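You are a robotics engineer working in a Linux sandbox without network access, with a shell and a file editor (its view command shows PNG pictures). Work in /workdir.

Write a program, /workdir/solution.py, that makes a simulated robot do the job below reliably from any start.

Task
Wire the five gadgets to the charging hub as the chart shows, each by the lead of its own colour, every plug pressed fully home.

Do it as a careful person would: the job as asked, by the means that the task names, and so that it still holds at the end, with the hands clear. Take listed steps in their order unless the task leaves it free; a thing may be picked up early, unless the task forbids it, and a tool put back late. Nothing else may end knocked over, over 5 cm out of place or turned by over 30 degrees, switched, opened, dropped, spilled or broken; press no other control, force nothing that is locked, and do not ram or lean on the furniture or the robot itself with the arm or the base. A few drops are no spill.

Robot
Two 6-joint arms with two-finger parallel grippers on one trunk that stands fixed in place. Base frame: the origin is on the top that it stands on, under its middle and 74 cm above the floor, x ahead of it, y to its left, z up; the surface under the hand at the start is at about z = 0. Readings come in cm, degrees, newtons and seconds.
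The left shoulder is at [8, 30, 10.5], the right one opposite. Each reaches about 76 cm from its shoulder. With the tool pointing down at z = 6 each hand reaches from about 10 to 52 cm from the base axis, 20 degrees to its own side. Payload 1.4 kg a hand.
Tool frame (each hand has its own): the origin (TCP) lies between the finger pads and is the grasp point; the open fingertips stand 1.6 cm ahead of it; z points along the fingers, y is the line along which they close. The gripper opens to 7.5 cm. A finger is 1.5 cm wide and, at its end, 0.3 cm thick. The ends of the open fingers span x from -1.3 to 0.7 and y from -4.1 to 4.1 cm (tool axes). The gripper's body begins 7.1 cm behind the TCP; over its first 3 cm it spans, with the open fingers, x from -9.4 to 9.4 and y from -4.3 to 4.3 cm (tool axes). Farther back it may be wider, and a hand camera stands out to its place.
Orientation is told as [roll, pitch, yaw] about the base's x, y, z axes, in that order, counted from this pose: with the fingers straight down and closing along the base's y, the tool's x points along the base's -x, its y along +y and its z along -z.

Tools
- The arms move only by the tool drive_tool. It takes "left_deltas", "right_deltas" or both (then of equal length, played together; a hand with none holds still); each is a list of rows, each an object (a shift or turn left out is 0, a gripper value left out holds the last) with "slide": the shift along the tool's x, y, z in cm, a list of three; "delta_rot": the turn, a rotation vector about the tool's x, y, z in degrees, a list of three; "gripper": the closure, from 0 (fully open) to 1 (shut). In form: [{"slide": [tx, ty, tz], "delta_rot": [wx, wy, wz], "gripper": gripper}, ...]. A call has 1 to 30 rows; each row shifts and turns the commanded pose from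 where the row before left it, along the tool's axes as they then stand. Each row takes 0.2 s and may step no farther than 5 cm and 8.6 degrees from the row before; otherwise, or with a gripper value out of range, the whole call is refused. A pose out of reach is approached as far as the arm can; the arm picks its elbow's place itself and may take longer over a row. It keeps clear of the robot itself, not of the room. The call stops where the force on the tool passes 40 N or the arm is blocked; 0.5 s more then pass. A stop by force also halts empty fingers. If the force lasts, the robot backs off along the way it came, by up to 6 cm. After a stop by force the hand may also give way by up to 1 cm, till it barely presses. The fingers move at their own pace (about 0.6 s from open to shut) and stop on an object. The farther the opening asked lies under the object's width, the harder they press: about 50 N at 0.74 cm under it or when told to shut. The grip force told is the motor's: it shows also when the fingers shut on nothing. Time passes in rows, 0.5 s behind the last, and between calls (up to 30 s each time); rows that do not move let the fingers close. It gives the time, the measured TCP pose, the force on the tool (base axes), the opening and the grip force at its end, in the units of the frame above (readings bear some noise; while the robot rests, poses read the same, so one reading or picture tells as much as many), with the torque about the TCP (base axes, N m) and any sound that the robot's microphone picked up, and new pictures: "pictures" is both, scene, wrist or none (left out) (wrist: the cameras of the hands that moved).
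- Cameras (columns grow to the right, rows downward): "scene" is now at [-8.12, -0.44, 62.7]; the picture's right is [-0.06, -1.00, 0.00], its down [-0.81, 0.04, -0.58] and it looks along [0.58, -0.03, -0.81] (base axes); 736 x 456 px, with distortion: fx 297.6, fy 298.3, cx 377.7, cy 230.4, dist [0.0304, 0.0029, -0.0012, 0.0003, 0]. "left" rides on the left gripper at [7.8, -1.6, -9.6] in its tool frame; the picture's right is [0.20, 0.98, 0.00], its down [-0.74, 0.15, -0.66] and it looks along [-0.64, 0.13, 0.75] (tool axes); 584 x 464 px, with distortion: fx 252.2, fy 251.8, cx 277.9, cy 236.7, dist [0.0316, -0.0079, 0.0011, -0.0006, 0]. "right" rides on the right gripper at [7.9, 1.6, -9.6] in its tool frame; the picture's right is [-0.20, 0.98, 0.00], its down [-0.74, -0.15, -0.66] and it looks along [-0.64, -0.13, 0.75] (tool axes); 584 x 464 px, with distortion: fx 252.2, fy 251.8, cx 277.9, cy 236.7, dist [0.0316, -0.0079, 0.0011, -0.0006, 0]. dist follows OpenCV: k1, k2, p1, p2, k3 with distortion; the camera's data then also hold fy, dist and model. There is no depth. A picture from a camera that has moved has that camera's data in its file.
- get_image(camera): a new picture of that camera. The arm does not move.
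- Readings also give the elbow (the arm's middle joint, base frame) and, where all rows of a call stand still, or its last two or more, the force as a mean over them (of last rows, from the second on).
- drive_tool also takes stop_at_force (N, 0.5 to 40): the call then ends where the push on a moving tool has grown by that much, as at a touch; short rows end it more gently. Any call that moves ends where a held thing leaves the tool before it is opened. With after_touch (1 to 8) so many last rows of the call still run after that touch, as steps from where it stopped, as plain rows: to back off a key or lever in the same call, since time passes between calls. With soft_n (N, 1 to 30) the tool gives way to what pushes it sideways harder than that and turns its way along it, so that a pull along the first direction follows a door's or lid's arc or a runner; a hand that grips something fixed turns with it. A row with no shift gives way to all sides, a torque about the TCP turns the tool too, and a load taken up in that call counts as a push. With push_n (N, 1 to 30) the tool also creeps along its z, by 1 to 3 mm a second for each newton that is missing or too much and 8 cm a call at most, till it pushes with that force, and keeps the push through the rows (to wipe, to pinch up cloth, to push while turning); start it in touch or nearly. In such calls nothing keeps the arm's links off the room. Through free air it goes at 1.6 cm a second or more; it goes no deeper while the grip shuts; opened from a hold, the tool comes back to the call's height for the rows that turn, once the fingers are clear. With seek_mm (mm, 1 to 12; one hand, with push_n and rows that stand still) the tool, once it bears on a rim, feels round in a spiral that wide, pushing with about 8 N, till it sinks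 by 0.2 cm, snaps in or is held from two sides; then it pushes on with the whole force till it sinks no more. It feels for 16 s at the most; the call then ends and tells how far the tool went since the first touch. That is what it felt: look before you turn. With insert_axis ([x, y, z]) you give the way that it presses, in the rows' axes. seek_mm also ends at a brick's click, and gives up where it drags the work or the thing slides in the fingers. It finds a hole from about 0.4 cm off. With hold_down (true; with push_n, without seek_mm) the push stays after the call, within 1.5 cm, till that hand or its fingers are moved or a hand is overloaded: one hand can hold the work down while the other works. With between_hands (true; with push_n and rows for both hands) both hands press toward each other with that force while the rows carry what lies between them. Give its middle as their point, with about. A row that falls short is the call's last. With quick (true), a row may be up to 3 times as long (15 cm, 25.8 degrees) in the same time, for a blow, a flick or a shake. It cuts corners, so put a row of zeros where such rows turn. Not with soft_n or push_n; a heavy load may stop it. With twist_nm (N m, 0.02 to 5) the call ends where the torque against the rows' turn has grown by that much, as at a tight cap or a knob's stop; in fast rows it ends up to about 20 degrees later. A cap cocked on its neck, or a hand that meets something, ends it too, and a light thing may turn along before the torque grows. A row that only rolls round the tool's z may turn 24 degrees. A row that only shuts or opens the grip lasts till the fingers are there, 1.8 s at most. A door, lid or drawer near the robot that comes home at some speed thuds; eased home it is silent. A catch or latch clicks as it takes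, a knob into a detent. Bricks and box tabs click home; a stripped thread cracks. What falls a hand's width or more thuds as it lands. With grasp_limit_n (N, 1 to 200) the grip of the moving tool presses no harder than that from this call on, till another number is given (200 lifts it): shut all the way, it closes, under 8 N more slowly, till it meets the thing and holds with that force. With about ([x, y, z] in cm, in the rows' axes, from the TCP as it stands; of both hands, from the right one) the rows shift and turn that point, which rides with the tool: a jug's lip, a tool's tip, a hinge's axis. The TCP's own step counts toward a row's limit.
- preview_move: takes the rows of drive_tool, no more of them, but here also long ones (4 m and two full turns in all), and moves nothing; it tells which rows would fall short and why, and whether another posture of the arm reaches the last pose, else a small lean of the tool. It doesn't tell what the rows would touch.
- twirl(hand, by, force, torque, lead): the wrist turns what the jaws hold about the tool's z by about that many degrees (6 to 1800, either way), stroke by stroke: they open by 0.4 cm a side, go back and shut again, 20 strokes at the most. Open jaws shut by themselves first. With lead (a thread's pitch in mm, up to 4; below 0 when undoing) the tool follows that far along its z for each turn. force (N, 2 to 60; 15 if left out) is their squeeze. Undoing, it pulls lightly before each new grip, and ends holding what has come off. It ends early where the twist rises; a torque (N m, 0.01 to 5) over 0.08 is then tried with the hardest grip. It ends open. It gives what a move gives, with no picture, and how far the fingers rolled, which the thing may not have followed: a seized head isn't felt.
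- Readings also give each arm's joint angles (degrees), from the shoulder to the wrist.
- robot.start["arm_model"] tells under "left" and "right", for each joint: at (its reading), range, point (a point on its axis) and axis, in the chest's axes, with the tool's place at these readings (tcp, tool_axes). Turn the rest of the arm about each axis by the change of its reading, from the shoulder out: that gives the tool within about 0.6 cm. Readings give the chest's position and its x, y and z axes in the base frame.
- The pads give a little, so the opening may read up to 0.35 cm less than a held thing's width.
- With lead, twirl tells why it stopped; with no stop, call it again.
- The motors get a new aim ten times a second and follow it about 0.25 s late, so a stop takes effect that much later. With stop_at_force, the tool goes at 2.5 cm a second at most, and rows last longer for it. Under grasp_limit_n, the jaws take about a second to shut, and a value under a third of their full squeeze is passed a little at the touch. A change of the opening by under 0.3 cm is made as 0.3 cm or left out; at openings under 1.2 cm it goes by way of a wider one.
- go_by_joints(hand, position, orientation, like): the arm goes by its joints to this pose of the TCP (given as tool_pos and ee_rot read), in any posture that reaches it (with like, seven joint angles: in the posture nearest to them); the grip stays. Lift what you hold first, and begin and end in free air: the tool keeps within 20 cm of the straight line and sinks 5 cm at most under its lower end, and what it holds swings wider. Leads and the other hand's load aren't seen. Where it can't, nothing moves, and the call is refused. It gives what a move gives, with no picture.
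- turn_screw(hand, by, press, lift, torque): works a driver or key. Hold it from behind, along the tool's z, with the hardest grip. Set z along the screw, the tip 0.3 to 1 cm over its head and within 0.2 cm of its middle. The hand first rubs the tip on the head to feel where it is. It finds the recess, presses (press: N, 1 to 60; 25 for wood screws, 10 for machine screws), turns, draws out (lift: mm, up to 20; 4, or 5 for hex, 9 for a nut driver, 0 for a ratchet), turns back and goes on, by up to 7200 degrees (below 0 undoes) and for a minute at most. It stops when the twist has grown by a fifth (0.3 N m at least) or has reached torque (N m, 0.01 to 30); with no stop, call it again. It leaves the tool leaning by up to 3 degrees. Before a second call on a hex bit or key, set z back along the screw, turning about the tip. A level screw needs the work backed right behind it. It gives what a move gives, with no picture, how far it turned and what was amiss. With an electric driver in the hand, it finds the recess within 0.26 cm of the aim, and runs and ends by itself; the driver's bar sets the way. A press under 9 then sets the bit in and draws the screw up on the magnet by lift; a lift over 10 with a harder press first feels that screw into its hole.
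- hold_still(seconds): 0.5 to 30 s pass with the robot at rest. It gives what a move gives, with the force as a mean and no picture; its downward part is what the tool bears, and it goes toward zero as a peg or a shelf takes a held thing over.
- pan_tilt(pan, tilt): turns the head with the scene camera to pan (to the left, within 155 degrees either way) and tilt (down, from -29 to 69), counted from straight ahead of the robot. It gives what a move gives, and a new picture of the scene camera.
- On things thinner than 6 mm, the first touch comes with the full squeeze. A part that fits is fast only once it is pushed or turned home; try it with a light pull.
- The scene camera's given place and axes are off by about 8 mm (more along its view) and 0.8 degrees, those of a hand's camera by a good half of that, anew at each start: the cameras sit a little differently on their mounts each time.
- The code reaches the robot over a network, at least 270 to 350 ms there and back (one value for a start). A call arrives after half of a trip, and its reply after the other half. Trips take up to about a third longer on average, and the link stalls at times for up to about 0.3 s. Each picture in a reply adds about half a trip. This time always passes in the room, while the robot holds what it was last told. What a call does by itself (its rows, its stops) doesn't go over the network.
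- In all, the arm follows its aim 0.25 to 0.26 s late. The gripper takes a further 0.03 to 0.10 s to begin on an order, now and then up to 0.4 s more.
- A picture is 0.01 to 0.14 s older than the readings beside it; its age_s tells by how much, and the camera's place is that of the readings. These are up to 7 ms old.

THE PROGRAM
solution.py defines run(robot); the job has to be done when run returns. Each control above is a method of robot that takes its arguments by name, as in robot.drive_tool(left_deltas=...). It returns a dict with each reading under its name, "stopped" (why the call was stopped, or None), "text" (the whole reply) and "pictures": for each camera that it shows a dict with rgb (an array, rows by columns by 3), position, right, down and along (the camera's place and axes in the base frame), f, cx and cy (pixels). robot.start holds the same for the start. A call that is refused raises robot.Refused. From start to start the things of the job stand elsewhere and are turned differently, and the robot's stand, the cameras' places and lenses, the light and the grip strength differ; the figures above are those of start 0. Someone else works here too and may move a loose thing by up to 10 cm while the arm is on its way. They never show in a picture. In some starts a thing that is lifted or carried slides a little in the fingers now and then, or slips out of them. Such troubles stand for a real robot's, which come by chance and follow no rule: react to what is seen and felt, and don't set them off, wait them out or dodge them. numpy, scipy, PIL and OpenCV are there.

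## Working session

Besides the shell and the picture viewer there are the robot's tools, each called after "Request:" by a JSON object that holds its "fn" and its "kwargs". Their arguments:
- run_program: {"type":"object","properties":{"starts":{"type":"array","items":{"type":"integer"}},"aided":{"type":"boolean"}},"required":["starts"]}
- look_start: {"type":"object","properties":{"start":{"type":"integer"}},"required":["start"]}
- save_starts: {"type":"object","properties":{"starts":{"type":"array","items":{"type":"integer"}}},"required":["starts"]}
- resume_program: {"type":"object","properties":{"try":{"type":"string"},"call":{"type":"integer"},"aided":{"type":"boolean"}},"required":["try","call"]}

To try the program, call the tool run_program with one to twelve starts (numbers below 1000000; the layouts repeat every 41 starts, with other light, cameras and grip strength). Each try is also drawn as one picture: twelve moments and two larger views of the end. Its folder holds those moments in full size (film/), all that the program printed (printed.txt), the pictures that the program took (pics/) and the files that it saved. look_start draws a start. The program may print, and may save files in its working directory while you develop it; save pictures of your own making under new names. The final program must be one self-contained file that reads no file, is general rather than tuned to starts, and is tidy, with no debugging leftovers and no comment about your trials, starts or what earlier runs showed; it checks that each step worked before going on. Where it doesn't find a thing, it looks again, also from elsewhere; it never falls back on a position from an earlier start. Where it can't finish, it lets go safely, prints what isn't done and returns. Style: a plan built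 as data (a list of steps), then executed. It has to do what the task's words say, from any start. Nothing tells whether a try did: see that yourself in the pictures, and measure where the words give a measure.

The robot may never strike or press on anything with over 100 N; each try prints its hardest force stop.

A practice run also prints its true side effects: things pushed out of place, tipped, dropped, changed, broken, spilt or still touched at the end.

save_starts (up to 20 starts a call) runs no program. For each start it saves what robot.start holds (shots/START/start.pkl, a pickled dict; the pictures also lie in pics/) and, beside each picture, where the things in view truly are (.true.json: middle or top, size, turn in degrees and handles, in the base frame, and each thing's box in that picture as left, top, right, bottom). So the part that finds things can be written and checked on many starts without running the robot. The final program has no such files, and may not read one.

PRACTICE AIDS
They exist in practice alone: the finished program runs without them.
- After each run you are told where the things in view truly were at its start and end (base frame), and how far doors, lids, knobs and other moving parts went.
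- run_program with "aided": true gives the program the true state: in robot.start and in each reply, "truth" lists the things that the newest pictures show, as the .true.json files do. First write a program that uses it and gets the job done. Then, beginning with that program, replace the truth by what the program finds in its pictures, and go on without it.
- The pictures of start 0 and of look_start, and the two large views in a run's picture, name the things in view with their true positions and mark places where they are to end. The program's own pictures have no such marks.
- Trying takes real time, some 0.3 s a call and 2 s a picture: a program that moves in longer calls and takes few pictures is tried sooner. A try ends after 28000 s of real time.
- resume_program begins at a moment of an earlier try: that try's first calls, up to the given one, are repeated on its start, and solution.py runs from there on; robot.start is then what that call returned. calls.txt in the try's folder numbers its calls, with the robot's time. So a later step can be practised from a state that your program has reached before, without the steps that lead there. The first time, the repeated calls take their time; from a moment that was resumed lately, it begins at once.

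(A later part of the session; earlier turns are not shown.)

```bash
cd /workdir && cat parts/p0_head.py parts/p1_kin.py parts/p2_view.py
```

```text
"""Wires five gadgets to a charging hub as the wall chart shows.

The head camera finds the chart, the hub, the gadgets and the plugs.  Both arms are calibrated
against what their own cameras see.  The gadgets are stood against the rail behind them, which
takes the push, and every plug is then picked up, lined up with its socket by the hand's camera
and pressed until it snaps home.  Lengths are in cm, angles in degrees, forces in newtons.
"""
import itertools
import re
from dataclasses import dataclass, replace

import cv2
import numpy as np
from PIL import Image, ImageDraw, ImageFont
from scipy.optimize import least_squares, minimize
from scipy.spatial.transform import Rotation


class Trouble(Exception):
    """A step did not work; it may be tried again after a new look."""


# ---------------------------------------------------------------- kinematics

SIDE = {"left": 1.0, "right": -1.0}
SHOULDER, UPPER_ARM, FOREARM, CRANK, WRIST = 2.0, 26.4, 24.5, 6.0, 7.4
TCP_FROM_WRIST = np.array([4.4, 0.0, 16.6])
JOINT_LOW = np.array([-145, -84, 6, -85, -85, -115.0])
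JOINT_HIGH = np.array([145, 114, 170, 85, 85, 115.0])
STIFFNESS = np.radians([8000, 8000, 8000, 1000, 1000, 1000.0])  # N cm per degree
DOWN = np.diag([-1.0, 1.0, -1.0])
UP = np.array([0.0, 0.0, 1.0])


def rx(angle):
    c, s = np.cos(np.radians(angle)), np.sin(np.radians(angle))
    return np.array([[1, 0, 0], [0, c, -s], [0, s, c]])


def ry(angle):
    c, s = np.cos(np.radians(angle)), np.sin(np.radians(angle))
    return np.array([[c, 0, s], [0, 1, 0], [-s, 0, c]])


def rz(angle):
    c, s = np.cos(np.radians(angle)), np.sin(np.radians(angle))
    return np.array([[c, -s, 0], [s, c, 0], [0, 0, 1]])


def turn(vector):
    return cv2.Rodrigues(np.radians(np.asarray(vector, float)))[0]


def turn_vector(matrix):
    return Rotation.from_matrix(matrix).as_rotvec(degrees=True)


def wrap(angle):
    return (angle + 180) % 360 - 180


def along(heading):
    return rz(heading)[:, 0]


def bearing(vector):
    return np.degrees(np.arctan2(vector[1], vector[0]))


def distance(a, b):
    """Distance on the table."""
    return np.hypot(a[0] - b[0], a[1] - b[1])


def aim(heading, tilt):
    """Tool axes with the fingers raised by tilt from straight down toward the heading."""
    return rz(heading) @ ry(-tilt) @ DOWN


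def arm_base(hand):
    return np.array([6.0, 30.0 * SIDE[hand], 10.5])


def arm_links(hand, q):
    """The arm's corner points from the shoulder to the wrist, and the tool's axes."""
    axes = rz(q[0])
    shoulder = arm_base(hand) + axes[:, 0] * SHOULDER
    axes = axes @ ry(q[1])
    elbow = shoulder + axes[:, 2] * UPPER_ARM
    axes = axes @ ry(q[2])
    crank = elbow - axes[:, 0] * CRANK
    forearm_end = crank + axes[:, 2] * FOREARM
    axes = axes @ ry(q[3])
    wrist = forearm_end + axes[:, 2] * WRIST
    return np.array([shoulder, elbow, crank, forearm_end, wrist]), axes @ rx(q[4]) @ rz(q[5])


def forward(hand, q):
    points, axes = arm_links(hand, q)
    return points[-1] + axes @ TCP_FROM_WRIST, axes


def inverse(hand, position, axes):
    """Joint angles for a tool pose with the wrist ahead of the arm's base, or None."""
    wrist = position - axes @ TCP_FROM_WRIST - arm_base(hand)
    swing = bearing(wrist)
    m = rz(-swing) @ axes
    pitch = (np.degrees(np.arctan2(m[0, 2], m[2, 2])) + 60) % 360 - 60
    out = np.hypot(wrist[0], wrist[1]) - SHOULDER - WRIST * np.sin(np.radians(pitch))
    up = wrist[2] - WRIST * np.cos(np.radians(pitch))
    lower = np.hypot(FOREARM, CRANK)
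    cosine = (out ** 2 + up ** 2 - UPPER_ARM ** 2 - lower ** 2) / (2 * UPPER_ARM * lower)
    if abs(cosine) > 0.97:
        return None
    bend = np.arccos(cosine)
    shoulder = np.degrees(np.arctan2(out, up) - np.arctan2(lower * np.sin(bend), UPPER_ARM + lower * cosine))
    elbow = np.degrees(bend + np.arctan2(CRANK, FOREARM))
    return np.array([swing, shoulder, elbow, pitch - shoulder - elbow,
                     np.degrees(np.arcsin(np.clip(-m[1, 2], -1, 1))), np.degrees(np.arctan2(m[1, 0], m[1, 1]))])


def read_joints(reply, hand):
    j, s = reply[hand + "_joint angles"], SIDE[hand]
    return np.array([-s * j[0], j[1], j[3], j[4], -s * (j[5] - 90), -s * j[6]])


def read_pose(reply, hand):
    axes = Rotation.from_euler("xyz", reply[hand + "_ee_rot"], degrees=True).as_matrix() @ DOWN
    return np.array(reply[hand + "_tool_pos"], float), axes


class ArmModel:
    """Maps an arm's joint readings to where its tool and its camera truly are."""

    # joint zeros, camera turn, camera shift, base shift, base tilt
    SPREAD = np.array([2.0] * 3 + [3.0] * 3 + [0.4] * 3 + [0.3] * 3 + [0.8] * 3 + [0.7] * 2)

    def __init__(self, hand, start):
        self.hand = hand
        self.errors = np.zeros(len(self.SPREAD))
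        position, axes = read_pose(start, hand)
        view = View(start["pictures"][hand])
        self.mount = axes.T @ (view.position - position), axes.T @ view.axes

    def base(self):
        tilt = turn([*self.errors[15:17], 0])
        return arm_base(self.hand) + self.errors[12:15] - tilt @ arm_base(self.hand), tilt

    def tool(self, q):
        shift, tilt = self.base()
        position, axes = forward(self.hand, q + self.errors[:6])
        return shift + tilt @ position, tilt @ axes

    def links(self, q):
        shift, tilt = self.base()
        points, axes = arm_links(self.hand, q + self.errors[:6])
        return shift + points @ tilt.T, tilt @ axes

    def camera_in_tool(self):
        return self.mount[0] + self.errors[9:12], turn(self.errors[6:9]) @ self.mount[1]

    def camera(self, q):
        position, axes = self.tool(q)
        offset, camera_axes = self.camera_in_tool()
        return position + axes @ offset, axes @ camera_axes

    def joints(self, position, axes):
        """The readings at which the tool truly has this pose, or None if it is out of reach."""
        shift, tilt = self.base()
        q = inverse(self.hand, tilt.T @ (position - shift), tilt.T @ axes)
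        if q is None:
            return None
        q = q - self.errors[:6]
        return q if (q > JOINT_LOW).all() and (q < JOINT_HIGH).all() else None

    def lead_for_force(self, q, force, point):
        """How far each joint must be told beyond q for the tool to push with this force at this point."""
        position, axes = self.tool(q)
        local = axes.T @ (point - position)
        torque = np.zeros(6)
        for j in range(6):
            position, axes = self.tool(q + 0.01 * np.eye(6)[j])
            torque[j] = force @ (position + axes @ local - point) / np.radians(0.01)
        return torque / STIFFNESS


class HeadModel:
    """Corrects the given place of the head camera for how it sits on its mount."""

    SPREAD = np.array([0.7] * 3 + [0.6, 0.6, 1.0])

    def __init__(self):
        self.errors = np.zeros(len(self.SPREAD))

    def camera(self, picture):
        view = View(picture)
        return view.position + view.axes @ self.errors[3:], view.axes @ turn(self.errors[:3])


# ---------------------------------------------------------------- cameras and calibration

class View:
    """A picture with the place it was taken from."""

    def __init__(self, picture, pose=None):
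        self.picture = picture
        self.rgb = np.ascontiguousarray(picture["rgb"])
        self.lens = np.array([[picture["f"], 0, picture["cx"]],
                              [0, picture.get("fy", picture["f"]), picture["cy"]], [0, 0, 1.0]])
        self.dist = np.array(picture.get("dist", [0] * 5), float)
        if pose is None:
            u, _, v = np.linalg.svd(np.array([picture["right"], picture["down"], picture["along"]], float).T)
            pose = np.array(picture["position"], float), u @ v
        self.position, self.axes = pose

    def project(self, points):
        local = (points - self.position) @ self.axes
        depth = np.maximum(local[..., 2], 1e-3)
        x, y = np.clip(local[..., 0] / depth, -3, 3), np.clip(local[..., 1] / depth, -3, 3)
        k1, k2, p1, p2, k3 = self.dist
        r = np.minimum(x * x + y * y, 3.0)
        gain = 1 + r * (k1 + r * (k2 + r * k3))
        u = x * gain + 2 * p1 * x * y + p2 * (r + 2 * x * x)
        v = y * gain + 2 * p2 * x * y + p1 * (r + 2 * y * y)
        pixels = np.stack([self.lens[0, 0] * u + self.lens[0, 2], self.lens[1, 1] * v + self.lens[1, 2]], -1)
        return np.where(local[..., 2:] > 1.0, pixels, -1000.0)

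    def local_rays(self, pixels):
        flat = cv2.undistortPoints(np.array(pixels, float).reshape(-1, 1, 2), self.lens, self.dist)[:, 0]
        rays = np.c_[flat, np.ones(len(flat))]
        return rays / np.linalg.norm(rays, axis=1, keepdims=True)

    def on_level(self, pixels, height):
        """Where the rays through these pixels cross a level plane."""
        rays = self.local_rays(pixels) @ self.axes.T
        return self.position + rays * ((height - self.position[2]) / np.minimum(rays[:, 2:], -1e-3))

    def sample(self, points, image=None, outside=0):
        """The picture (or a map laid over it) at a grid of points."""
        pixels = self.project(points).astype(np.float32)
        return cv2.remap(self.rgb if image is None else image, pixels, None, cv2.INTER_LINEAR,
                         borderMode=cv2.BORDER_CONSTANT, borderValue=(outside,) * 4)

    def shows(self, points, border=0):
        pixels = self.project(points)
        return ((pixels >= border) & (pixels < np.array(self.rgb.shape[1::-1]) - border)).all(-1)


def plane_grid(origin, across, down, across_steps, down_steps):
    return origin + across_steps[None, :, None] * across + down_steps[:, None, None] * down


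def matched_rays(views):
    """Features seen in two views: the two view numbers and the two rays in camera axes."""
    sift = cv2.SIFT_create(nfeatures=1500, contrastThreshold=0.012, enable_precise_upscale=True)
    features = []
    for view in views:
        grey = cv2.normalize(cv2.cvtColor(view.rgb, cv2.COLOR_RGB2GRAY), None, 0, 255, cv2.NORM_MINMAX)
        points, marks = sift.detectAndCompute(grey, None)
        marks = np.sqrt(marks / marks.sum(1, keepdims=True))
        features.append((view.local_rays([p.pt for p in points]), marks))
    found = []
    for a, b in itertools.combinations(range(len(views)), 2):
        likeness = features[a][1] @ features[b][1].T
        rows = np.arange(len(likeness))
        best = likeness.argmax(1)
        first = likeness[rows, best]
        mutual = likeness.argmax(0)[best] == rows
        likeness[rows, best] = 0
        keep = mutual & (1 - first < 0.6 * (1 - likeness.max(1)))
        ray_a, ray_b = features[a][0][keep], features[b][0][best[keep]]
        miss = epipolar_miss(ray_a @ views[a].axes.T, ray_b @ views[b].axes.T, views[b].position - views[a].position)
        keep = (abs(miss) < 9) & (np.linalg.norm(ray_a - ray_b, axis=1) > 0.02)  # the hand's own fingers stand still
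        if keep.sum() < 12:
            continue
        ray_a, ray_b = ray_a[keep], ray_b[keep]
        _, agree = cv2.findEssentialMat(ray_a[:, :2] / ray_a[:, 2:], ray_b[:, :2] / ray_b[:, 2:], np.eye(3),
                                        cv2.RANSAC, 0.99, 0.005)
        if agree is not None and agree.sum() >= 10:
            keep = agree[:, 0] > 0
            found.append(np.c_[np.full((keep.sum(), 2), (a, b)), ray_a[keep], ray_b[keep]])
    if not found:
        raise Trouble("the cameras have nothing in common to calibrate by")
    found = np.vstack(found)
    return found[:, 0].astype(int), found[:, 1].astype(int), found[:, 2:5], found[:, 5:]


def epipolar_miss(ray_a, ray_b, baseline):
    """The angle by which two rays miss each other."""
    baseline = baseline / np.maximum(np.linalg.norm(baseline, axis=-1, keepdims=True), 1e-6)
    normal_a, normal_b = np.cross(baseline, ray_a), np.cross(baseline, ray_b)
    return np.degrees((normal_a * ray_b).sum(1) / np.sqrt((normal_a ** 2 + normal_b ** 2).sum(1) + 1e-6))


def crossing_points(place_a, ray_a, place_b, ray_b):
    cosine = (ray_a * ray_b).sum(1)
    baseline = place_b - place_a
    reach = ((baseline * ray_a).sum(1) - cosine * (baseline * ray_b).sum(1)) / (1 - cosine ** 2 + 1e-9)
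    return place_a + ray_a * reach[:, None]


def find_table(points):
    """Picks out the points of the lowest well-filled plane near z = 0."""
    near = (abs(points[:, 2]) < 4) & (points[:, 0] > 5) & (points[:, 0] < 70)
    best, best_score = near, -np.inf
    for slope in itertools.product(np.arange(-0.04, 0.041, 0.005), repeat=2):
        height = points[near, 2] - points[near, :2] @ slope
        counts, edges = np.histogram(height, np.arange(-8, 8, 0.1))
        score = np.convolve(counts, [1, 2, 3, 3, 2, 1, 0, -1, -2, -2, -2], "full")[2:2 + len(counts)]
        if score.max() > best_score:
            best_score = score.max()
            best = near & (abs(points[:, 2] - points[:, :2] @ slope - edges[score.argmax()]) < 0.5)
    return best


def calibrate(shots):
    """Fits the errors of the models so that all pictures agree and the table lies at z = 0.

    Each shot is (model, what the model needs to place the camera, picture).
    """
    models = list(dict.fromkeys(model for model, _, _ in shots))
    starts = np.cumsum([0] + [len(model.SPREAD) for model in models])
    play = [[0.02] * 6 if isinstance(model, HeadModel) else [0.2] * 3 + [0.07] * 3 for model, _, _ in shots]
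    spread = np.concatenate([model.SPREAD for model in models] + play)
    a, b, local_a, local_b = matched_rays([View(picture, model.camera(at)) for model, at, picture in shots])

    def model_poses(values):
        for model, start in zip(models, starts):
            model.errors = values[start:start + len(model.SPREAD)].copy()
        poses = [model.camera(at) for model, at, _ in shots]
        return np.array([pose[0] for pose in poses]), np.array([pose[1] for pose in poses])

    def pose_slopes(values):
        places, axes = model_poses(values)
        slopes = np.c_[np.zeros((6 * len(shots), starts[-1])), np.eye(6 * len(shots))]
        for k in range(starts[-1]):
            new_places, new_axes = model_poses(values + 1e-3 * np.eye(len(values))[k])
            slopes[:, k] = np.c_[turn_vector(new_axes @ axes.transpose(0, 2, 1)), new_places - places].ravel() / 1e-3
        return slopes

    def sight_lines(values):
        places, axes = model_poses(values)
        loose = values[starts[-1]:].reshape(-1, 6)
        places, axes = places + loose[:, 3:], Rotation.from_rotvec(loose[:, :3], degrees=True).as_matrix() @ axes
        return [places[a], np.einsum("nij,nj->ni", axes[a], local_a), places[b], np.einsum("nij,nj->ni", axes[b], local_b)]

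    def misses(lines):
        return np.stack([epipolar_miss(lines[1], lines[3], lines[2] - lines[0]), crossing_points(*lines)[:, 2]])

    values = np.zeros(len(spread))
    on_table = np.zeros(len(a), bool)
    columns = np.c_[6 * a[:, None] + np.arange(6), 6 * b[:, None] + np.arange(6)]
    for step, width in enumerate([3, 2, 1, 0.6, 0.3, 0.2, 0.15, 0.15, 0.15, 0.12, 0.12, 0.12, 0.12]):
        lines = sight_lines(values)
        miss = misses(lines)
        points = crossing_points(*lines)
        blur = np.radians(0.12) * np.linalg.norm(points - lines[0], axis=1) / np.linalg.norm(
            np.cross(lines[1], lines[3]), axis=1) + 0.05
        if step == 7:
            sharp = (abs(miss[0]) < 0.3) & (blur < 0.4)
            on_table[sharp] = find_table(points[sharp])
        slopes = []
        for end, k in itertools.product((0, 2), range(6)):
            moved = list(lines)
            if k < 3:
                moved[end + 1] = lines[end + 1] @ turn(1e-3 * np.eye(3)[k]).T
            else:
                moved[end] = lines[end] + 1e-3 * np.eye(3)[k - 3]
            slopes.append((misses(moved) - miss) / 1e-3)
        slopes = np.stack(slopes, -1)
        weight = np.stack([0.3 / (width ** 2 + miss[0] ** 2),
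                           0.3 * on_table / (blur ** 2 + (miss[1] ** 2 if step > 7 else 0))])
        normal, pull = np.zeros((6 * len(shots),) * 2), np.zeros(6 * len(shots))
        np.add.at(normal, (columns[:, :, None], columns[:, None, :]), np.einsum("kn,kni,knj->nij", weight, slopes, slopes))
        np.add.at(pull, columns, np.einsum("kn,kni->ni", weight * miss, slopes))
        chain = pose_slopes(values)
        values = values - np.linalg.solve(chain.T @ normal @ chain + np.diag(spread ** -2.0),
                                          chain.T @ pull + values / spread ** 2)
    good = abs(misses(sight_lines(values))[0]) < 0.25
    calibrate.debug = values[starts[-1]:].reshape(-1, 6), np.bincount(np.r_[a[good], b[good]], minlength=len(shots)), points, on_table, good  #DEV
    return np.bincount(np.r_[a[good], b[good]], minlength=len(shots))
```

```bash
cd /workdir && cat parts/p3_things.py
```

```text
# ---------------------------------------------------------------- the things and how they look

def block(x0, x1, width, z0, z1):
    return np.array(list(itertools.product((x0, x1), (-width / 2, width / 2), (z0, z1))), float)


def drum(radius, z0, z1):
    return np.array([radius * along(a) + z * UP for a in range(0, 360, 30) for z in (z0, z1)])


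@dataclass(frozen=True)
class Body:
    """A thing with sockets.  Its x runs from the face, through its middle, to its back."""
    name: str
    colour: str
    depth: float
    width: float
    height: float
    solids: tuple  # the parts that have its colour
    lettering: tuple  # (text, y, z, width, height, ink) on the face; ink is +1 if light, -1 if dark
    socket: str
    grip: tuple = ()  # (height of the TCP, tilt, thickness between the fingers, headings to try)


@dataclass(frozen=True)
class PlugShape:
    """A plug.  Its x runs toward the metal tip and is 0 at the front of the handle."""
    width: float
    height: float
    length: float
    tip: float
    tip_width: float


SOCKET_HEIGHT = 2.8
PORT_OFFSETS = {1: 7.2, 2: 3.6, 3: 0.0, 4: -3.6, 5: -7.2}
RAIL_HEIGHT = 4.0
ACROSS, FROM_FRONT = (90, -90), (0, 15, -15, 30, -30, 45, -45, 60, -60, 75, -75, 90, -90)

HUB = Body("hub", "dark", 7.8, 19.6, 5.8, (block(-3.9, 3.9, 19.6, 0, 5.8),),
           tuple((str(n), y, 4.8, 0.6 if n == 1 else 0.95, 1.65, 1) for n, y in PORT_OFFSETS.items()), "wide")
GADGETS = {body.colour: body for body in (
    Body("pocket radio", "red", 6.0, 11.0, 8.5, (block(-3, 3, 11, 0, 7.5),),
         (("RADIO", 0, 4.68, 4.83, 1.12, 1), ("5V IN", 0, 1.17, 2.4, 0.75, 1)), "round", (5.8, 0, 6.0, ACROSS)),
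    Body("battery pack", "blue", 8.5, 7.2, 13.8, (block(-4.25, 4.25, 7.2, 0, 11.2),),
         (("BATTERY", 0, 4.68, 5.55, 0.92, 1), ("40000 mAh", 0, 8.17, 4.2, 0.62, 0.7), ("5V IN", 0, 1.17, 2.4, 0.75, 1)),
         "flat", (13.3, 0, 1.0, ACROSS)),
    Body("wifi router", "white", 6.5, 8.0, 14.5, (block(-3.25, 3.25, 8, 0, 9.7),),
         (("ROUTER", 0, 4.67, 6.08, 1.08, -1), ("WIFI", 0, 6.67, 2.62, 0.92, -0.7), ("5V IN", 0, 1.17, 2.4, 0.75, -0.7)),
         "flat", (8.8, 0, 6.5, ACROSS)),
    Body("emergency lantern", "yellow", 8.2, 8.2, 15.0, (block(-4.1, 4.1, 8.2, 0, 5.8), drum(4.0, 13.4, 14.6)),
         (("LANTERN", 0, 4.66, 6.25, 0.92, -1), ("5V IN", 0, 1.17, 2.4, 0.75, -0.7)), "round", (8.0, 58, 5.0, FROM_FRONT)),
    Body("mosquito trap", "green", 8.8, 8.8, 13.5, (block(-4.4, 4.4, 8.8, 0, 5.8), drum(4.0, 12.3, 13.5)),
         (("TRAP", 0, 4.67, 4.35, 1.15, 1), ("5V IN", 0, 1.17, 2.4, 0.75, 1)), "flat", (7.8, 58, 6.2, FROM_FRONT)))}
PLUGS = {"wide": PlugShape(1.8, 1.0, 2.7, 0.9, 1.2),
         "flat": PlugShape(1.4, 0.9, 2.7, 0.7, 0.8),
         "round": PlugShape(1.2, 1.1, 2.7, 1.0, 0.55)}

# Colours as multiples of the table's own colour, which cancels the light and the camera's cast.
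TINTS = {"red": (0.8, 0.33, 0.44), "blue": (0.28, 0.55, 1.35), "green": (0.45, 1.05, 0.97),
         "yellow": (1.3, 1.3, 0.55), "white": (1.2, 1.42, 1.92)}


def placed(points, pose):
    return points @ rz(pose[2]).T + [pose[0], pose[1], 0]


def ramp(value, low, high):
    return np.clip((value - low) / (high - low), 0, 1)


def shares_against(relative):
    light = relative.mean(2)
    chroma = (relative - light[..., None]) / (light[..., None] + 0.03)
    shares = {}
    for colour, tint in TINTS.items():
        direction = np.array(tint, np.float32) / np.float32(np.mean(tint)) - 1
        size = np.linalg.norm(direction)
        toward = chroma @ (direction / size)
        aside = np.sqrt(np.maximum((chroma ** 2).sum(2) - toward ** 2, 0))
        shares[colour] = ramp(toward - 1.7 * np.maximum(aside - 0.04, 0), 0, size) * ramp(light, 0.12, 0.25)
    strong = np.max([shares[colour] for colour in TINTS if colour != "white"], 0)
    shares["grey"] = shares["white"] * (1 - ramp(shares["blue"], 0.5, 0.75))
    shares["white"] = shares["grey"] * ramp(relative[..., 0], 0.45, 0.75)
    shares["bright white"] = shares["grey"] * ramp(relative[..., 0], 0.85, 1.05)
    brown = np.maximum(chroma[..., 0] - chroma[..., 2], 0)
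    shares["dark"] = (1 - ramp(light + brown, 0.5, 0.65)) * (1 - ramp(strong, 0.4, 0.7))
    return {name: share.astype(np.float32) for name, share in shares.items()}


def colour_shares(view, centre, radius):
    """For each colour, how much of it every pixel holds.  The table round the centre is the reference."""
    steps = np.linspace(-radius, radius, 50)
    grid = plane_grid(np.array([centre[0], centre[1], 0]), along(0), along(90), steps, steps)
    table = view.sample(grid)[view.shows(grid, 2)].astype(np.float32)
    table = table[(table[:, 0] > 1.2 * table[:, 2]) & (table[:, 1] > 1.08 * table[:, 2]) & (table[:, 0] > 50)]
    if len(table) < 30:
        raise Trouble("the table is not in the picture")
    relative = view.rgb / np.median(table, axis=0)
    bare = cv2.erode((np.max(list(shares_against(relative).values()), 0) < 0.3).astype(np.float32), np.ones((5, 5)))
    nearby = (cv2.GaussianBlur(relative * bare[..., None], (0, 0), 14) + 0.05) / (
        cv2.GaussianBlur(bare, (0, 0), 14)[..., None] + 0.05)
    return shares_against(relative / nearby)


def evidence(shares, colour):
    """+1 where a pixel has the colour, -1 where it shows bare table, 0 where something else may hide it."""
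    other = np.max([shares[name] for name in (*TINTS, "dark") if name != colour], 0)
    own = ramp(shares[colour], 0.3, 0.7) if colour in ("white", "blue") else ramp(shares[colour], 0.2, 0.55)
    return own - (1 - own) * (1 - ramp(other, 0.35, 0.7))


def covered(view, solids, grow=0):
    """The pixels that these convex solids cover."""
    mask = np.zeros(view.rgb.shape[:2], np.uint8)
    for solid in solids:
        pixels = view.project(solid)
        pixels = pixels[pixels[:, 0] > -999]
        if len(pixels) > 2:
            cv2.fillConvexPoly(mask, cv2.convexHull(np.round(pixels).astype(np.int32)), 1)
    return cv2.dilate(mask, np.ones((2 * grow + 1,) * 2, np.uint8)) > 0


class Outline:
    """Sums a map over the outline of a convex solid, smoothly in the solid's place."""

    STEPS = (np.arange(24) + 0.5) / 24

    def __init__(self, view, values):
        self.view = view
        self.rows = np.cumsum(values, 1, dtype=np.float32) - values / 2

    def total(self, solid):
        corners = cv2.convexHull(self.view.project(solid).astype(np.float32))[:, 0]
        edges = np.roll(corners, -1, 0) - corners
        points = (corners[:, None] + edges[:, None] * self.STEPS[:, None]).astype(np.float32)
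        sums = cv2.remap(self.rows, points, None, cv2.INTER_LINEAR, borderMode=cv2.BORDER_REPLICATE)
        return float(sums.mean(1) @ edges[:, 1])


def best_fit(score, start, steps, rounds=120):
    start = np.array(start, float)
    result = minimize(lambda x: -score(x), start, method="Nelder-Mead",
                      options={"initial_simplex": np.vstack([start, start + np.diag(steps)]), "maxfev": rounds})
    return result.x, -result.fun


def fit_outlines(parts, pose, steps):
    """The pose on the table at which the parts, each (Outline, solid), cover most of their colours."""
    return best_fit(lambda p: sum(outline.total(placed(solid, p)) for outline, solid in parts), pose, steps)


def area(view, solid):
    return cv2.contourArea(cv2.convexHull(view.project(solid).astype(np.float32)))


def find_body(view, values, body, x_range, y_range):
    """The pose of the hub or a gadget in a head view, or None."""
    xs, ys = np.arange(*x_range), np.arange(*y_range)
    inner = np.vstack([solid.mean(0) + (solid - solid.mean(0)) * k for solid in body.solids for k in (0.4, 0.8)])
    score = np.mean([view.sample(plane_grid(point, along(0), along(90), xs, ys), values) for point in inner], 0)
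    row, column = np.unravel_index(score.argmax(), score.shape)
    outline = Outline(view, values)
    parts = [(outline, solid) for solid in body.solids]
    if body is HUB:
        place, total = best_fit(lambda p: outline.total(placed(body.solids[0], (*p, 0))), (xs[column], ys[row]), (1, 1))
        pose = np.r_[place, 0.0]
    else:
        pose, total = max((fit_outlines(parts, (xs[column], ys[row], h), (1, 1, 8)) for h in (-25, 0, 25)),
                          key=lambda fit: fit[1])
        if abs(body.depth - body.width) < 0.5:
            pose[2] = (pose[2] + 45) % 90 - 45
    return pose if total > 0.25 * sum(area(view, placed(solid, pose)) for solid in body.solids) else None


def plug_solids(shape):
    """Handle and metal tip of a plug that lies on the table."""
    middle = shape.height / 2
    return (block(-shape.length, 0, shape.width - 0.1, 0.08, shape.height - 0.03),
            block(0.15, shape.tip, shape.tip_width, middle - 0.2, middle + 0.2))


def plug_kernel(cell):
    """Answers to a plug's handle in a map from above: filled, and bare on either side."""
    steps = np.arange(-round(3 / cell), round(3 / cell) + 1) * cell
    x, y = np.meshgrid(abs(steps), abs(steps))
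    handle = (x < 1.3) & (y < 0.6)
    beside = (x < 2.2) & (y > 1.3) & (y < 1.9)
    return handle / handle.sum() - 0.8 * beside / beside.sum()


@dataclass
class Sighting:
    """A plug as one picture shows it."""
    pose: np.ndarray
    quality: float  # about 1 for a clear plug with a lead behind it
    breadth: float  # the width of its handle

    @property
    def middle(self):
        return self.pose[:2] - 1.35 * along(self.pose[2])[:2]


def lead_behind(view, own, middle, heading):
    """How plainly a lead runs back from a handle with this middle and heading."""
    steps = np.arange(0.6, 2.9, 0.25)
    lines = np.array([[middle - 1.9 * along(heading) - step * along(heading + bend) + rise * step * UP for step in steps]
                      for bend in range(-30, 31, 6) for rise in (-0.1, 0.2)])
    return np.sort(view.sample(lines, own), 1)[:, :6].mean(1).max()


def find_plugs(view, shares, colour, shape, hidden, x_range, y_range, cell, count):
    """The likeliest plugs of one colour that lie on the table, best first."""
    own = np.where(hidden, np.float32(0), shares[colour])
    xs, ys = np.arange(*x_range, cell), np.arange(*y_range, cell)
    above = view.sample(plane_grid(0.6 * UP, along(0), along(90), xs, ys),
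                        np.minimum(own, shares["bright white"]) if colour == "white" else own)
    kernel = plug_kernel(cell).astype(np.float32)
    centre = (len(kernel) - 1) / 2
    headings = np.arange(0, 180, 15)
    scores = np.array([cv2.filter2D(above, -1, cv2.warpAffine(
        kernel, cv2.getRotationMatrix2D((centre, centre), -float(h), 1), kernel.shape)) for h in headings])
    best = scores.max(0)
    metal = Outline(view, shares["grey"] - 0.4 - (own if colour != "white" else 0))
    handle, tip = plug_solids(shape)
    found = []
    for _ in range(count):
        row, column = np.unravel_index(best.argmax(), best.shape)
        strength = best[row, column]
        if strength < 0.2:
            break
        cv2.circle(best, (int(column), int(row)), int(1.5 / cell), 0, -1)
        middle = np.array([xs[column], ys[row], 0.5])
        heading = headings[scores[:, row, column].argmax()]
        heading = max((heading, heading + 180), key=lambda h: lead_behind(view, own, middle, h))
        level = max(np.percentile(view.sample(plane_grid(
            middle, along(heading), along(heading + 90), np.linspace(-1, 1, 9), np.linspace(-0.4, 0.4, 5)), own), 50), 0.3)
        filled = np.minimum(own / level, 1)
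        coloured = Outline(view, np.where(hidden, -0.3, 2 * filled - 1))
        pose, total = fit_outlines([(coloured, handle), (metal, tip)],
                                   (*(middle + 1.35 * along(heading))[:2], heading), (0.3, 0.3, 8))
        middle = placed(np.array([-1.35, 0, 0.5]), pose)
        section = view.sample(plane_grid(middle, along(pose[2]), along(pose[2] + 90),
                                         np.linspace(-0.8, 0.8, 9), np.arange(-1.6, 1.65, 0.1)), own / level)
        quality = (min(total / area(view, placed(handle, pose)) / 0.6, 1) * min(strength / 0.4, 1)
                   * (0.5 + 0.5 * min(lead_behind(view, own, middle, pose[2]) / 0.2, 1)))
        sighting = Sighting(np.array([*pose[:2], wrap(pose[2])]), quality, 0.1 * np.median(section.sum(0)) * level ** 0.5)
        if all(distance(sighting.middle, other.middle) > 1.1 for other in found):
            found.append(sighting)
    return sorted(found, key=lambda sighting: -sighting.quality)


def find_wall(view, shares, hub):
    """The y at which the table ends on the left, or at which the view does."""
    ys = np.arange(hub[1] + 25, hub[1] + 70, 0.5)
    grid = plane_grid(np.zeros(3), along(90), along(0), ys, np.arange(15.0, 70))
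    bare = (view.sample(grid, np.max(list(shares.values()), 0), outside=1) < 0.3).mean(0)
    return ys[bare > 0.2].max() if (bare > 0.2).any() else ys[0]


def read_chart(view, shares, hub):
    """The port of each colour: the chart has one row a port, each with a bar in the lead's colour."""
    grid = plane_grid(np.array([hub[0] + HUB.depth, hub[1], 0]), along(90), ry(30) @ UP,
                      np.arange(45, -45, -0.25), np.arange(55, 3, -0.25))
    bars = {}
    for colour in ("red", "blue", "green", "yellow"):
        filled = cv2.blur(view.sample(grid, np.maximum(evidence(shares, colour), 0)), (90, 15))[:-28]
        if filled.max() < 0.15:
            return None
        bars[colour] = np.unravel_index(filled.argmax(), filled.shape)
    order = sorted(bars, key=bars.get)
    rows, columns = np.array([bars[colour] for colour in order]).T
    gaps = np.diff(rows)
    if np.ptp(columns) > 25 or gaps.min() < 12:
        return None
    if gaps.max() > 1.5 * gaps.min():
        order.insert(gaps.argmax() + 1, "white")
    else:  # the white row is the first or the last: it is where one more number tag stands
        grey = cv2.GaussianBlur(view.sample(grid).mean(2).astype(np.float32), (0, 0), 2)
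        middle = int(np.median(columns))

        def tag_strip(row):
            return cv2.getRectSubPix(grey, (60, 21), (middle - 105.0, float(row)))

        usual = np.mean([tag_strip(row) for row in rows], 0)
        above, below = (cv2.matchTemplate(tag_strip(row), usual, cv2.TM_CCOEFF_NORMED).item()
                        for row in (rows[0] - gaps.mean(), rows[-1] + gaps.mean()))
        order.insert(0 if above > below else 4, "white")
    return {colour: port for port, colour in enumerate(order, 1)}


def body_hull(body, pose):
    return placed(block(-body.depth / 2, body.depth / 2, body.width, 0, body.height), pose)


def rail_x(hub):
    return hub[0] + HUB.depth / 2


def find_gadget(view, shares, colour, hub):
    values = evidence(shares, colour)
    rail = block(rail_x(hub), rail_x(hub) + 1, 100, 0, RAIL_HEIGHT) + [0, hub[1], 0]
    values[covered(view, [rail]) & (values < 0)] = 0
    rows, columns = np.mgrid[:values.shape[0], :values.shape[1]]
    floor = view.on_level(np.c_[columns.ravel(), rows.ravel()], 0).reshape(*values.shape, 3)
    if colour == "white":  # the chart's stand and the walls are white as well
        values[(floor[..., 0] > rail_x(hub) + 4) | (abs(floor[..., 1] - hub[1]) > 46)] = 0
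    return find_body(view, values, GADGETS[colour], (hub[0] - 24, hub[0] + (5 if colour == "white" else 22)),
                     (hub[1] - 56, hub[1] + 48))
```

```bash
cd /workdir && cat parts/p5_motion.py parts/p6_station.py parts/p8_run.py build.py devhead.py
```

```text
# ---------------------------------------------------------------- moving the arms

PARKED = np.array([0, -55, 60, -5, 0, 0.0])  # folded back, out of the head camera's way
READY = np.array([0, -20, 85, 70, 0, 0.0])
OPENING = 7.5
FRICTION = np.array([0.42, 0.6, 0.7, 0.62, 0.55, 0.52])  # the lead that a joint needs to move at all
LINK_RADII = (4.0, 4.8, 3.6, 4.0)
# The hand as balls (x, y, z, radius) in the tool's axes; a finger's y counts outward from its pad.
FINGER = np.array([(0.7, 0.1, 1.6, 0), (-1.3, 0.1, 1.6, 0), (-2.2, 0.4, -0.5, 0), (-3.6, 0.6, -2.6, 0), (-6, 0.8, -4.8, 0),
                   (0.7, 0, -1.5, 0), (0.7, 1.6, -1.7, 0), (0.7, 3.2, -5, 0), (-3, 3, -6, 0)])
PALM = np.array([(x, y, z, 0) for x in (-9.4, -6, -2.7, 0.6) for y in (-4.3, -1.5, 1.5, 4.3) for z in (-7.1, -10)]
                + [(-4.4, 0, -12, 3.3), (-4.4, 0, -15.5, 3.3), (3.5, 0, -12, 1.2)])
TRUNK = [(0, 0, 0, 4.5, 4.5, 70)] + [(7, 30 * side, 0, 5.5, 5.5, 15) for side in (1, -1)]


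@dataclass(frozen=True)
class Room:
    """What a moving arm has to keep clear of."""
    boxes: tuple  # (x, y, heading, half depth, half width, height), standing on the table
    wall: float
    floor: float = 0.0
    load: tuple = ()  # balls in the tool's axes for what the hand holds

    def gaps(self, balls, boxes):
        boxes = np.array(boxes, float)
        offset = balls[:, None, :2] - boxes[:, :2]
        cosine, sine = np.cos(np.radians(boxes[:, 2])), np.sin(np.radians(boxes[:, 2]))
        beyond = np.stack([abs(offset[..., 0] * cosine + offset[..., 1] * sine) - boxes[:, 3],
                           abs(offset[..., 1] * cosine - offset[..., 0] * sine) - boxes[:, 4],
                           balls[:, None, 2] - boxes[:, 5]])
        return np.linalg.norm(np.maximum(beyond, 0), axis=0) + np.minimum(beyond.max(0), 0) - balls[:, 3:]

    def clearance(self, arm, q, opening):
        corners, axes = arm.model.links(q)
        hand = np.vstack([(FINGER + [0, opening / 2, 0, 0]) * [1, side, 1, 1] for side in (1, -1)]
                         + [PALM, [*arm.model.mount[0], 1.8], *self.load])
        hand[:, :3] = corners[-1] + (hand[:, :3] + TCP_FROM_WRIST) @ axes.T
        links = np.vstack([np.c_[np.linspace(a, b, count), np.full(count, radius)]
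                           for a, b, radius, count in zip(corners, corners[1:], LINK_RADII, (6, 2, 7, 3))])
        balls = np.vstack([hand, links[3:]])
        own_arm = np.linalg.norm(hand[:, None, :3] - links[:5, :3], axis=2) - hand[:, 3:] - links[:5, 3]
        return min(self.gaps(balls, self.boxes + (TRUNK[0],)).min(), self.gaps(hand, TRUNK[1:]).min(), own_arm.min(),
                   (self.wall - balls[:, 1] - balls[:, 3]).min(), (balls[:, 2] - balls[:, 3]).min() - self.floor)


def joint_line(start, goal, step=3.0):
    count = int(abs(goal - start).max() / step) + 1
    return [start + (goal - start) * k / count for k in range(1, count + 1)]


class Arm:
    """One arm.  Its soft joints trail the command, so it is told a learned lead beyond each goal."""

    def __init__(self, station, hand):
        self.station, self.hand = station, hand
        self.model = ArmModel(hand, station.reply)
        self.told = self.q
        self.lead = {1: FRICTION.copy(), -1: -FRICTION}
        self.parked = False

    @property
    def q(self):
        return read_joints(self.station.reply, self.hand)

    @property
    def pose(self):
        return self.model.tool(self.q)

    @property
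    def opening(self):
        return self.station.reply[self.hand + "_width"]

    @property
    def force(self):
        return np.array(self.station.reply[self.hand + "_wrist_force"])

    def rows_through(self, commands, step):
        """Rows of at most this step that lead through these joint commands, and the command after each."""
        fine = [self.told]
        for command in commands:
            fine += joint_line(fine[-1], command, 0.3 * min(step, 3))
        poses = [forward(self.hand, q) for q in fine]

        def row(i, j):
            return {"slide": (poses[i][1].T @ (poses[j][0] - poses[i][0])).tolist(),
                    "delta_rot": turn_vector(poses[i][1].T @ poses[j][1]).tolist()}

        rows, last = [], 0
        for k in range(1, len(fine)):
            ahead = row(last, min(k + 1, len(fine) - 1))
            if k == len(fine) - 1 or max(np.linalg.norm(ahead["slide"]), np.linalg.norm(ahead["delta_rot"]) / 1.75) > step:
                rows.append((row(last, k), fine[k]))
                last = k
        return rows

    def drive(self, commands, step=4.5, opening=None, still=0, look=False, **options):
        """Plays joint commands.  Returns False if the touch that the options ask for ended the move."""
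        rows = self.rows_through(commands, step)
        rows += [({}, rows[-1][1] if rows else self.told)] * max(still + look, not rows)
        if opening is not None:
            rows[0] = {**rows[0][0], "gripper": float(np.clip(1 - opening / OPENING, 0, 1))}, rows[0][1]
        while rows:
            batch, rows = rows[:30], rows[30:]
            reply = self.station.call("drive_tool", **{self.hand + "_deltas": [row for row, _ in batch]},
                                      pictures="wrist" if look and not rows else "none", **options)
            self.told = batch[-1][1]
            note(self.hand[0], len(batch), np.round(self.pose[0], 2), np.round(self.told - self.q, 1), self.force, self.opening)  #DEV
            if reply["stopped"] or "as far as the arm can" in reply["text"]:
                self.told = self.q
                if "stop_at_force" in options and reply["stopped"]:
                    return False
                raise Trouble(f"the {self.hand} arm stopped: {reply['stopped'] or 'it fell short'}")
        return True

    def view(self):
        """What the hand's camera shows now."""
        pictures = self.station.reply.get("pictures") or {}
        if self.hand not in pictures:
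            pictures = self.station.robot.get_image(camera=self.hand)["pictures"]
        return View(pictures[self.hand], self.model.camera(self.q))

    def follow(self, path, extra=0.0, **options):
        """Goes along a path of joint readings, with the lead that each joint's way of moving needs."""
        commands, last, way = [], self.q, np.zeros(6)
        for q in path:
            way = np.where(abs(q - last) > 0.06, np.sign(q - last), way)
            last = np.where(abs(q - last) > 0.06, q, last)
            commands.append(q + extra + self.lead[1] * (1 + way) / 2 + self.lead[-1] * (1 - way) / 2)
        arrived = self.drive(commands, **options)
        if arrived and not np.any(extra):
            surprise = np.clip(path[-1] - self.q, -0.6, 0.6)
            for sign in (1, -1):
                self.lead[sign] = np.clip(self.lead[sign] + surprise * np.where(way == sign, 0.7, 0.3), -2.5, 2.5)
        return arrived

    def straight(self, goal, start=None, step=1.0):
        """The joint path of a straight move to a pose, or None if it leaves the arm's reach."""
        start = start or self.pose
        twist = turn_vector(start[1].T @ goal[1])
        count = int(max(np.linalg.norm(goal[0] - start[0]), np.linalg.norm(twist) / 3) / step) + 1
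        path = [self.model.joints(start[0] + (goal[0] - start[0]) * k / count, start[1] @ turn(twist * k / count))
                for k in range(1, count + 1)]
        return None if any(q is None for q in path) else path

    def move(self, position, axes=None, **options):
        path = self.straight((position, self.pose[1] if axes is None else axes))
        if path is None:
            raise Trouble(f"the {self.hand} arm cannot reach that far")
        return self.follow(path, **options)

    def settle(self, position, axes, within=0.08, **options):
        """Moves to a pose and corrects what the friction leaves."""
        for _ in range(3):
            self.move(position, axes, **options)
            if np.linalg.norm(self.pose[0] - position) < within:
                break

    def is_clear(self, path, room, margin, opening=None):
        opening = self.opening if opening is None else opening
        return path is not None and all(room.clearance(self, q, opening) > margin for q in path[::-1])

    def route(self, start, goal, room, opening):
        """A joint path that keeps clear of the room: direct, by way of raised poses, or by a detour."""
        margin = min(1.5, *(room.clearance(self, q, opening) - 0.2 for q in (start, goal)))

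        def raised(q):
            position, axes = self.model.tool(q)
            lifts = [self.model.joints(position + rise * UP, axes) for rise in (14, 8, 4)]
            return [[]] + [[lift] for lift in lifts if lift is not None][:1] + [[np.r_[q[0], READY[1:]]]]

        chance = np.random.default_rng(0)
        detours = ([chance.uniform([-70, -35, 60, 30, -30, -60], [70, 20, 120, 80, 30, 60])] for _ in range(60))
        for stops in itertools.chain((a + b for a in raised(start) for b in raised(goal)), detours):
            stops = [start, *stops, goal]
            path = [q for a, b in zip(stops, stops[1:]) for q in joint_line(a, b)]
            if self.is_clear(path, room, margin, opening):
                return path
        raise Trouble(f"the {self.hand} arm has no free way")

    def travel(self, goal, room, opening=None, **options):
        """Goes to these joint readings through free air."""
        self.station.other(self).park(room)
        if self.parked:
            self.fold(READY)
        self.follow(self.route(self.q, goal, room, max(self.opening, opening or 0)), opening=opening, **options)

    def fold(self, q):
        """Goes between READY and PARKED.  The wrist passes over the arm's base, which only a joint move can."""
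        position, axes = forward(self.hand, q)
        orientation = Rotation.from_matrix(axes @ DOWN).as_euler("xyz", degrees=True)
        self.station.call("go_by_joints", hand=self.hand, position=position.tolist(), orientation=orientation.tolist(),
                          like=[0.0, q[1], 0.0, q[2], q[3], 90.0, 0.0])
        note("fold", self.q)  #DEV
        if abs(self.q - q).max() > 10:
            self.told = self.q
            raise Trouble(f"the {self.hand} arm did not fold")
        self.told, self.parked = q, q is PARKED

    def park(self, room):
        if not self.parked:
            self.drive(self.route(self.q, READY, room, self.opening))
            self.fold(PARKED)


# ---------------------------------------------------------------- the robot and what it knows

# Calibration poses: (swing from the hub's bearing, reach, height, heading against the swing, tilt).
TOUR = [(0, 26, 27, 0, 30), (-25, 32, 23, 35, 28), (0, 38, 23, 0, 22), (20, 33, 23, -35, 28), (10, 26, 20, -15, 35),
        (18, 24, 11, -45, 38), (0, 23, 9, 0, 42), (0, 23, 14, 0, 12), (-22, 24, 11, 45, 38), (-12, 28, 21, -15, 35),
        (8, 30, 31, 15, 48)]


class Station:
    def __init__(self, robot):
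        self.robot, self.reply = robot, robot.start
        self.arms = [Arm(self, hand) for hand in SIDE]
        self.head = HeadModel()
        self.sounds = []
        self.hub, self.wall, self.ports = None, None, None
        self.gadgets = {}  # colour -> pose

    def call(self, name, **arguments):
        try:
            self.reply = getattr(self.robot, name)(**arguments)
        except self.robot.Refused as refusal:
            raise Trouble(f"the robot refused {name}: {refusal}") from refusal
        self.sounds += re.findall(r"snap|pop|thud", " ".join(re.findall(r"heard: (.*)", self.reply["text"])))
        return self.reply

    def other(self, arm):
        return self.arms[arm is self.arms[0]]

    def room(self, without=(), grow=0.0, **options):
        """The obstacles as they stand now, but for the gadgets of these colours."""
        rail = rail_x(self.hub)
        boxes = [(*self.hub, HUB.depth / 2 + grow, HUB.width / 2 + grow, HUB.height + grow),
                 (rail + 0.5, self.hub[1], 0, 0.5 + grow, 50, RAIL_HEIGHT + grow),
                 (rail + 29, self.hub[1], 0, 5, 150, 100)]
        boxes += [(rail + front + 10, self.hub[1] - 4, 0, 10 + grow, 23 + grow, top) for front, top in ((4, 14), (9, 24), (14, 42))]
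        boxes += [(*pose, GADGETS[colour].depth / 2 + grow, GADGETS[colour].width / 2 + grow, GADGETS[colour].height + grow)
                  for colour, pose in self.gadgets.items() if colour not in without]
        return Room(tuple(boxes), self.wall - grow, **options)

    def head_view(self, pan, tilt):
        picture = self.call("pan_tilt", pan=float(pan), tilt=float(tilt))["pictures"]["scene"]
        return View(picture, self.head.camera(picture))

    def pan_to_hub(self):
        return bearing([self.hub[0] - 4, self.hub[1] - 4])

    def fold_arms(self):
        """Lifts both hands straight out from between the things and parks them."""
        for arm in self.arms:
            arm.drive([arm.q + [0, -20, 5, 0, 0, 0], READY])
            arm.fold(PARKED)

    def find_hub(self):
        for pan in (self.reply["head pan, tilt"][0], 15, 45, -15):
            view = self.head_view(pan, 55)
            shares = colour_shares(view, view.on_level(view.lens[:2, 2], 0)[0], 30)
            self.hub = find_body(view, evidence(shares, "dark"), HUB, (35, 60), (-25, 65))
            if self.hub is not None:
                self.wall = find_wall(view, shares, self.hub)
                return
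        raise Trouble("the hub is nowhere to be seen")

    def read_chart(self):
        for swing, tilt in ((0, 30), (-12, 22), (12, 35)):
            view = self.head_view(self.pan_to_hub() + swing, tilt)
            self.ports = read_chart(view, colour_shares(view, self.hub, 30), self.hub)
            if self.ports:
                return
        raise Trouble("the chart cannot be read")

    def survey(self):
        """Parks the arms and finds the gadgets with the head camera."""
        for arm in self.arms:
            arm.park(self.room())
        view = self.head_view(self.pan_to_hub(), 55)
        shares = colour_shares(view, self.hub - [15, 0, 0], 25)
        for colour in GADGETS:
            pose = find_gadget(view, shares, colour, self.hub)
            if pose is not None:
                self.gadgets[colour] = pose
        note("survey", self.hub, self.wall, self.ports, {c: p.round(1).tolist() for c, p in self.gadgets.items()})  #DEV
        return view, shares

    def calibrate(self):
        """Shows each hand's camera the scene from many postures and fits the arms' errors to the pictures."""
        self.survey()
        room = self.room(grow=2.5, floor=2.5)
        pictures = [self.head_view(self.pan_to_hub() + swing, tilt).picture for swing, tilt in ((-20, 57), (0, 35), (15, 55))]
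        shots = [(self.head, picture, picture) for picture in pictures]
        for arm in self.arms:
            toward = np.clip(bearing(self.hub - arm_base(arm.hand)), -48, 48)
            for swing, reach, height, heading, tilt in TOUR:
                place = arm_base(arm.hand) * [1, 1, 0] + reach * along(toward + swing)
                goals = [arm.model.joints(place + (height + rise) * UP, aim(toward + swing + heading, tilt))
                         for rise in (0, 5, 10)]
                goals = [q for q in goals if q is not None and room.clearance(arm, q, OPENING) > 1.5]
                if goals:
                    arm.travel(goals[0], room, look=True)
                    shots.append((arm.model, arm.q, arm.view().picture))
            arm.park(room)
        self.shots = shots  #DEV


def run(robot):
    station = Station(robot)
    station.fold_arms()
    station.find_hub()
    station.read_chart()
    station.calibrate()
import glob,sys,re
src=''.join(open(f).read() for f in sorted(glob.glob('/workdir/parts/p*.py')))
clean=''.join(l for l in src.splitlines(True) if not l.rstrip().endswith('#DEV'))
open('/workdir/final.py','w').write(clean.rstrip()+'\n')
dev=src+'\n'+open('/workdir/devhead.py').read()
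open('/workdir/prog.py','w').write(dev)
if len(sys.argv)>1:
    extra=open(sys.argv[1]).read() if sys.argv[1].endswith('.py') else ''
    open('/workdir/solution.py','w').write(clean.rstrip()+'\n' if sys.argv[1]=='final' else dev+'\n'+extra+'\n_run=run\ndef run(robot):\n    _run(Recorder(robot))\n')
import pickle as _pickle, time as _time
_log = None
def note(*a):
    global _log
    if _log is None: _log = open('log.txt', 'w')
    np.set_printoptions(precision=2, suppress=True, linewidth=200)
    print(*a, file=_log, flush=True)
class Recorder:
    def __init__(s, robot):
        s._r = robot; s.start = robot.start; s.Refused = robot.Refused; s.n = 0; s.f = open('calls.pkl', 'wb'); _pickle.dump(('start', {}, s.start), s.f)
    def __getattr__(s, name):
        def f(**k):
            r = getattr(s._r, name)(**k); s.n += 1; _pickle.dump((name, k, r), s.f); s.f.flush()
            t = [l for l in r['text'].split('\n') if not l.startswith(('left_', 'right_', 'chest', 'head', 't:', 'left joints', 'right joints', 'taken'))]
            note(f'#{s.n} t={r.get("t")}', name if name != 'drive_tool' else '', *list(r.get('pictures') or {}), *(['##', t] if t else []))
            return r
        return f
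```

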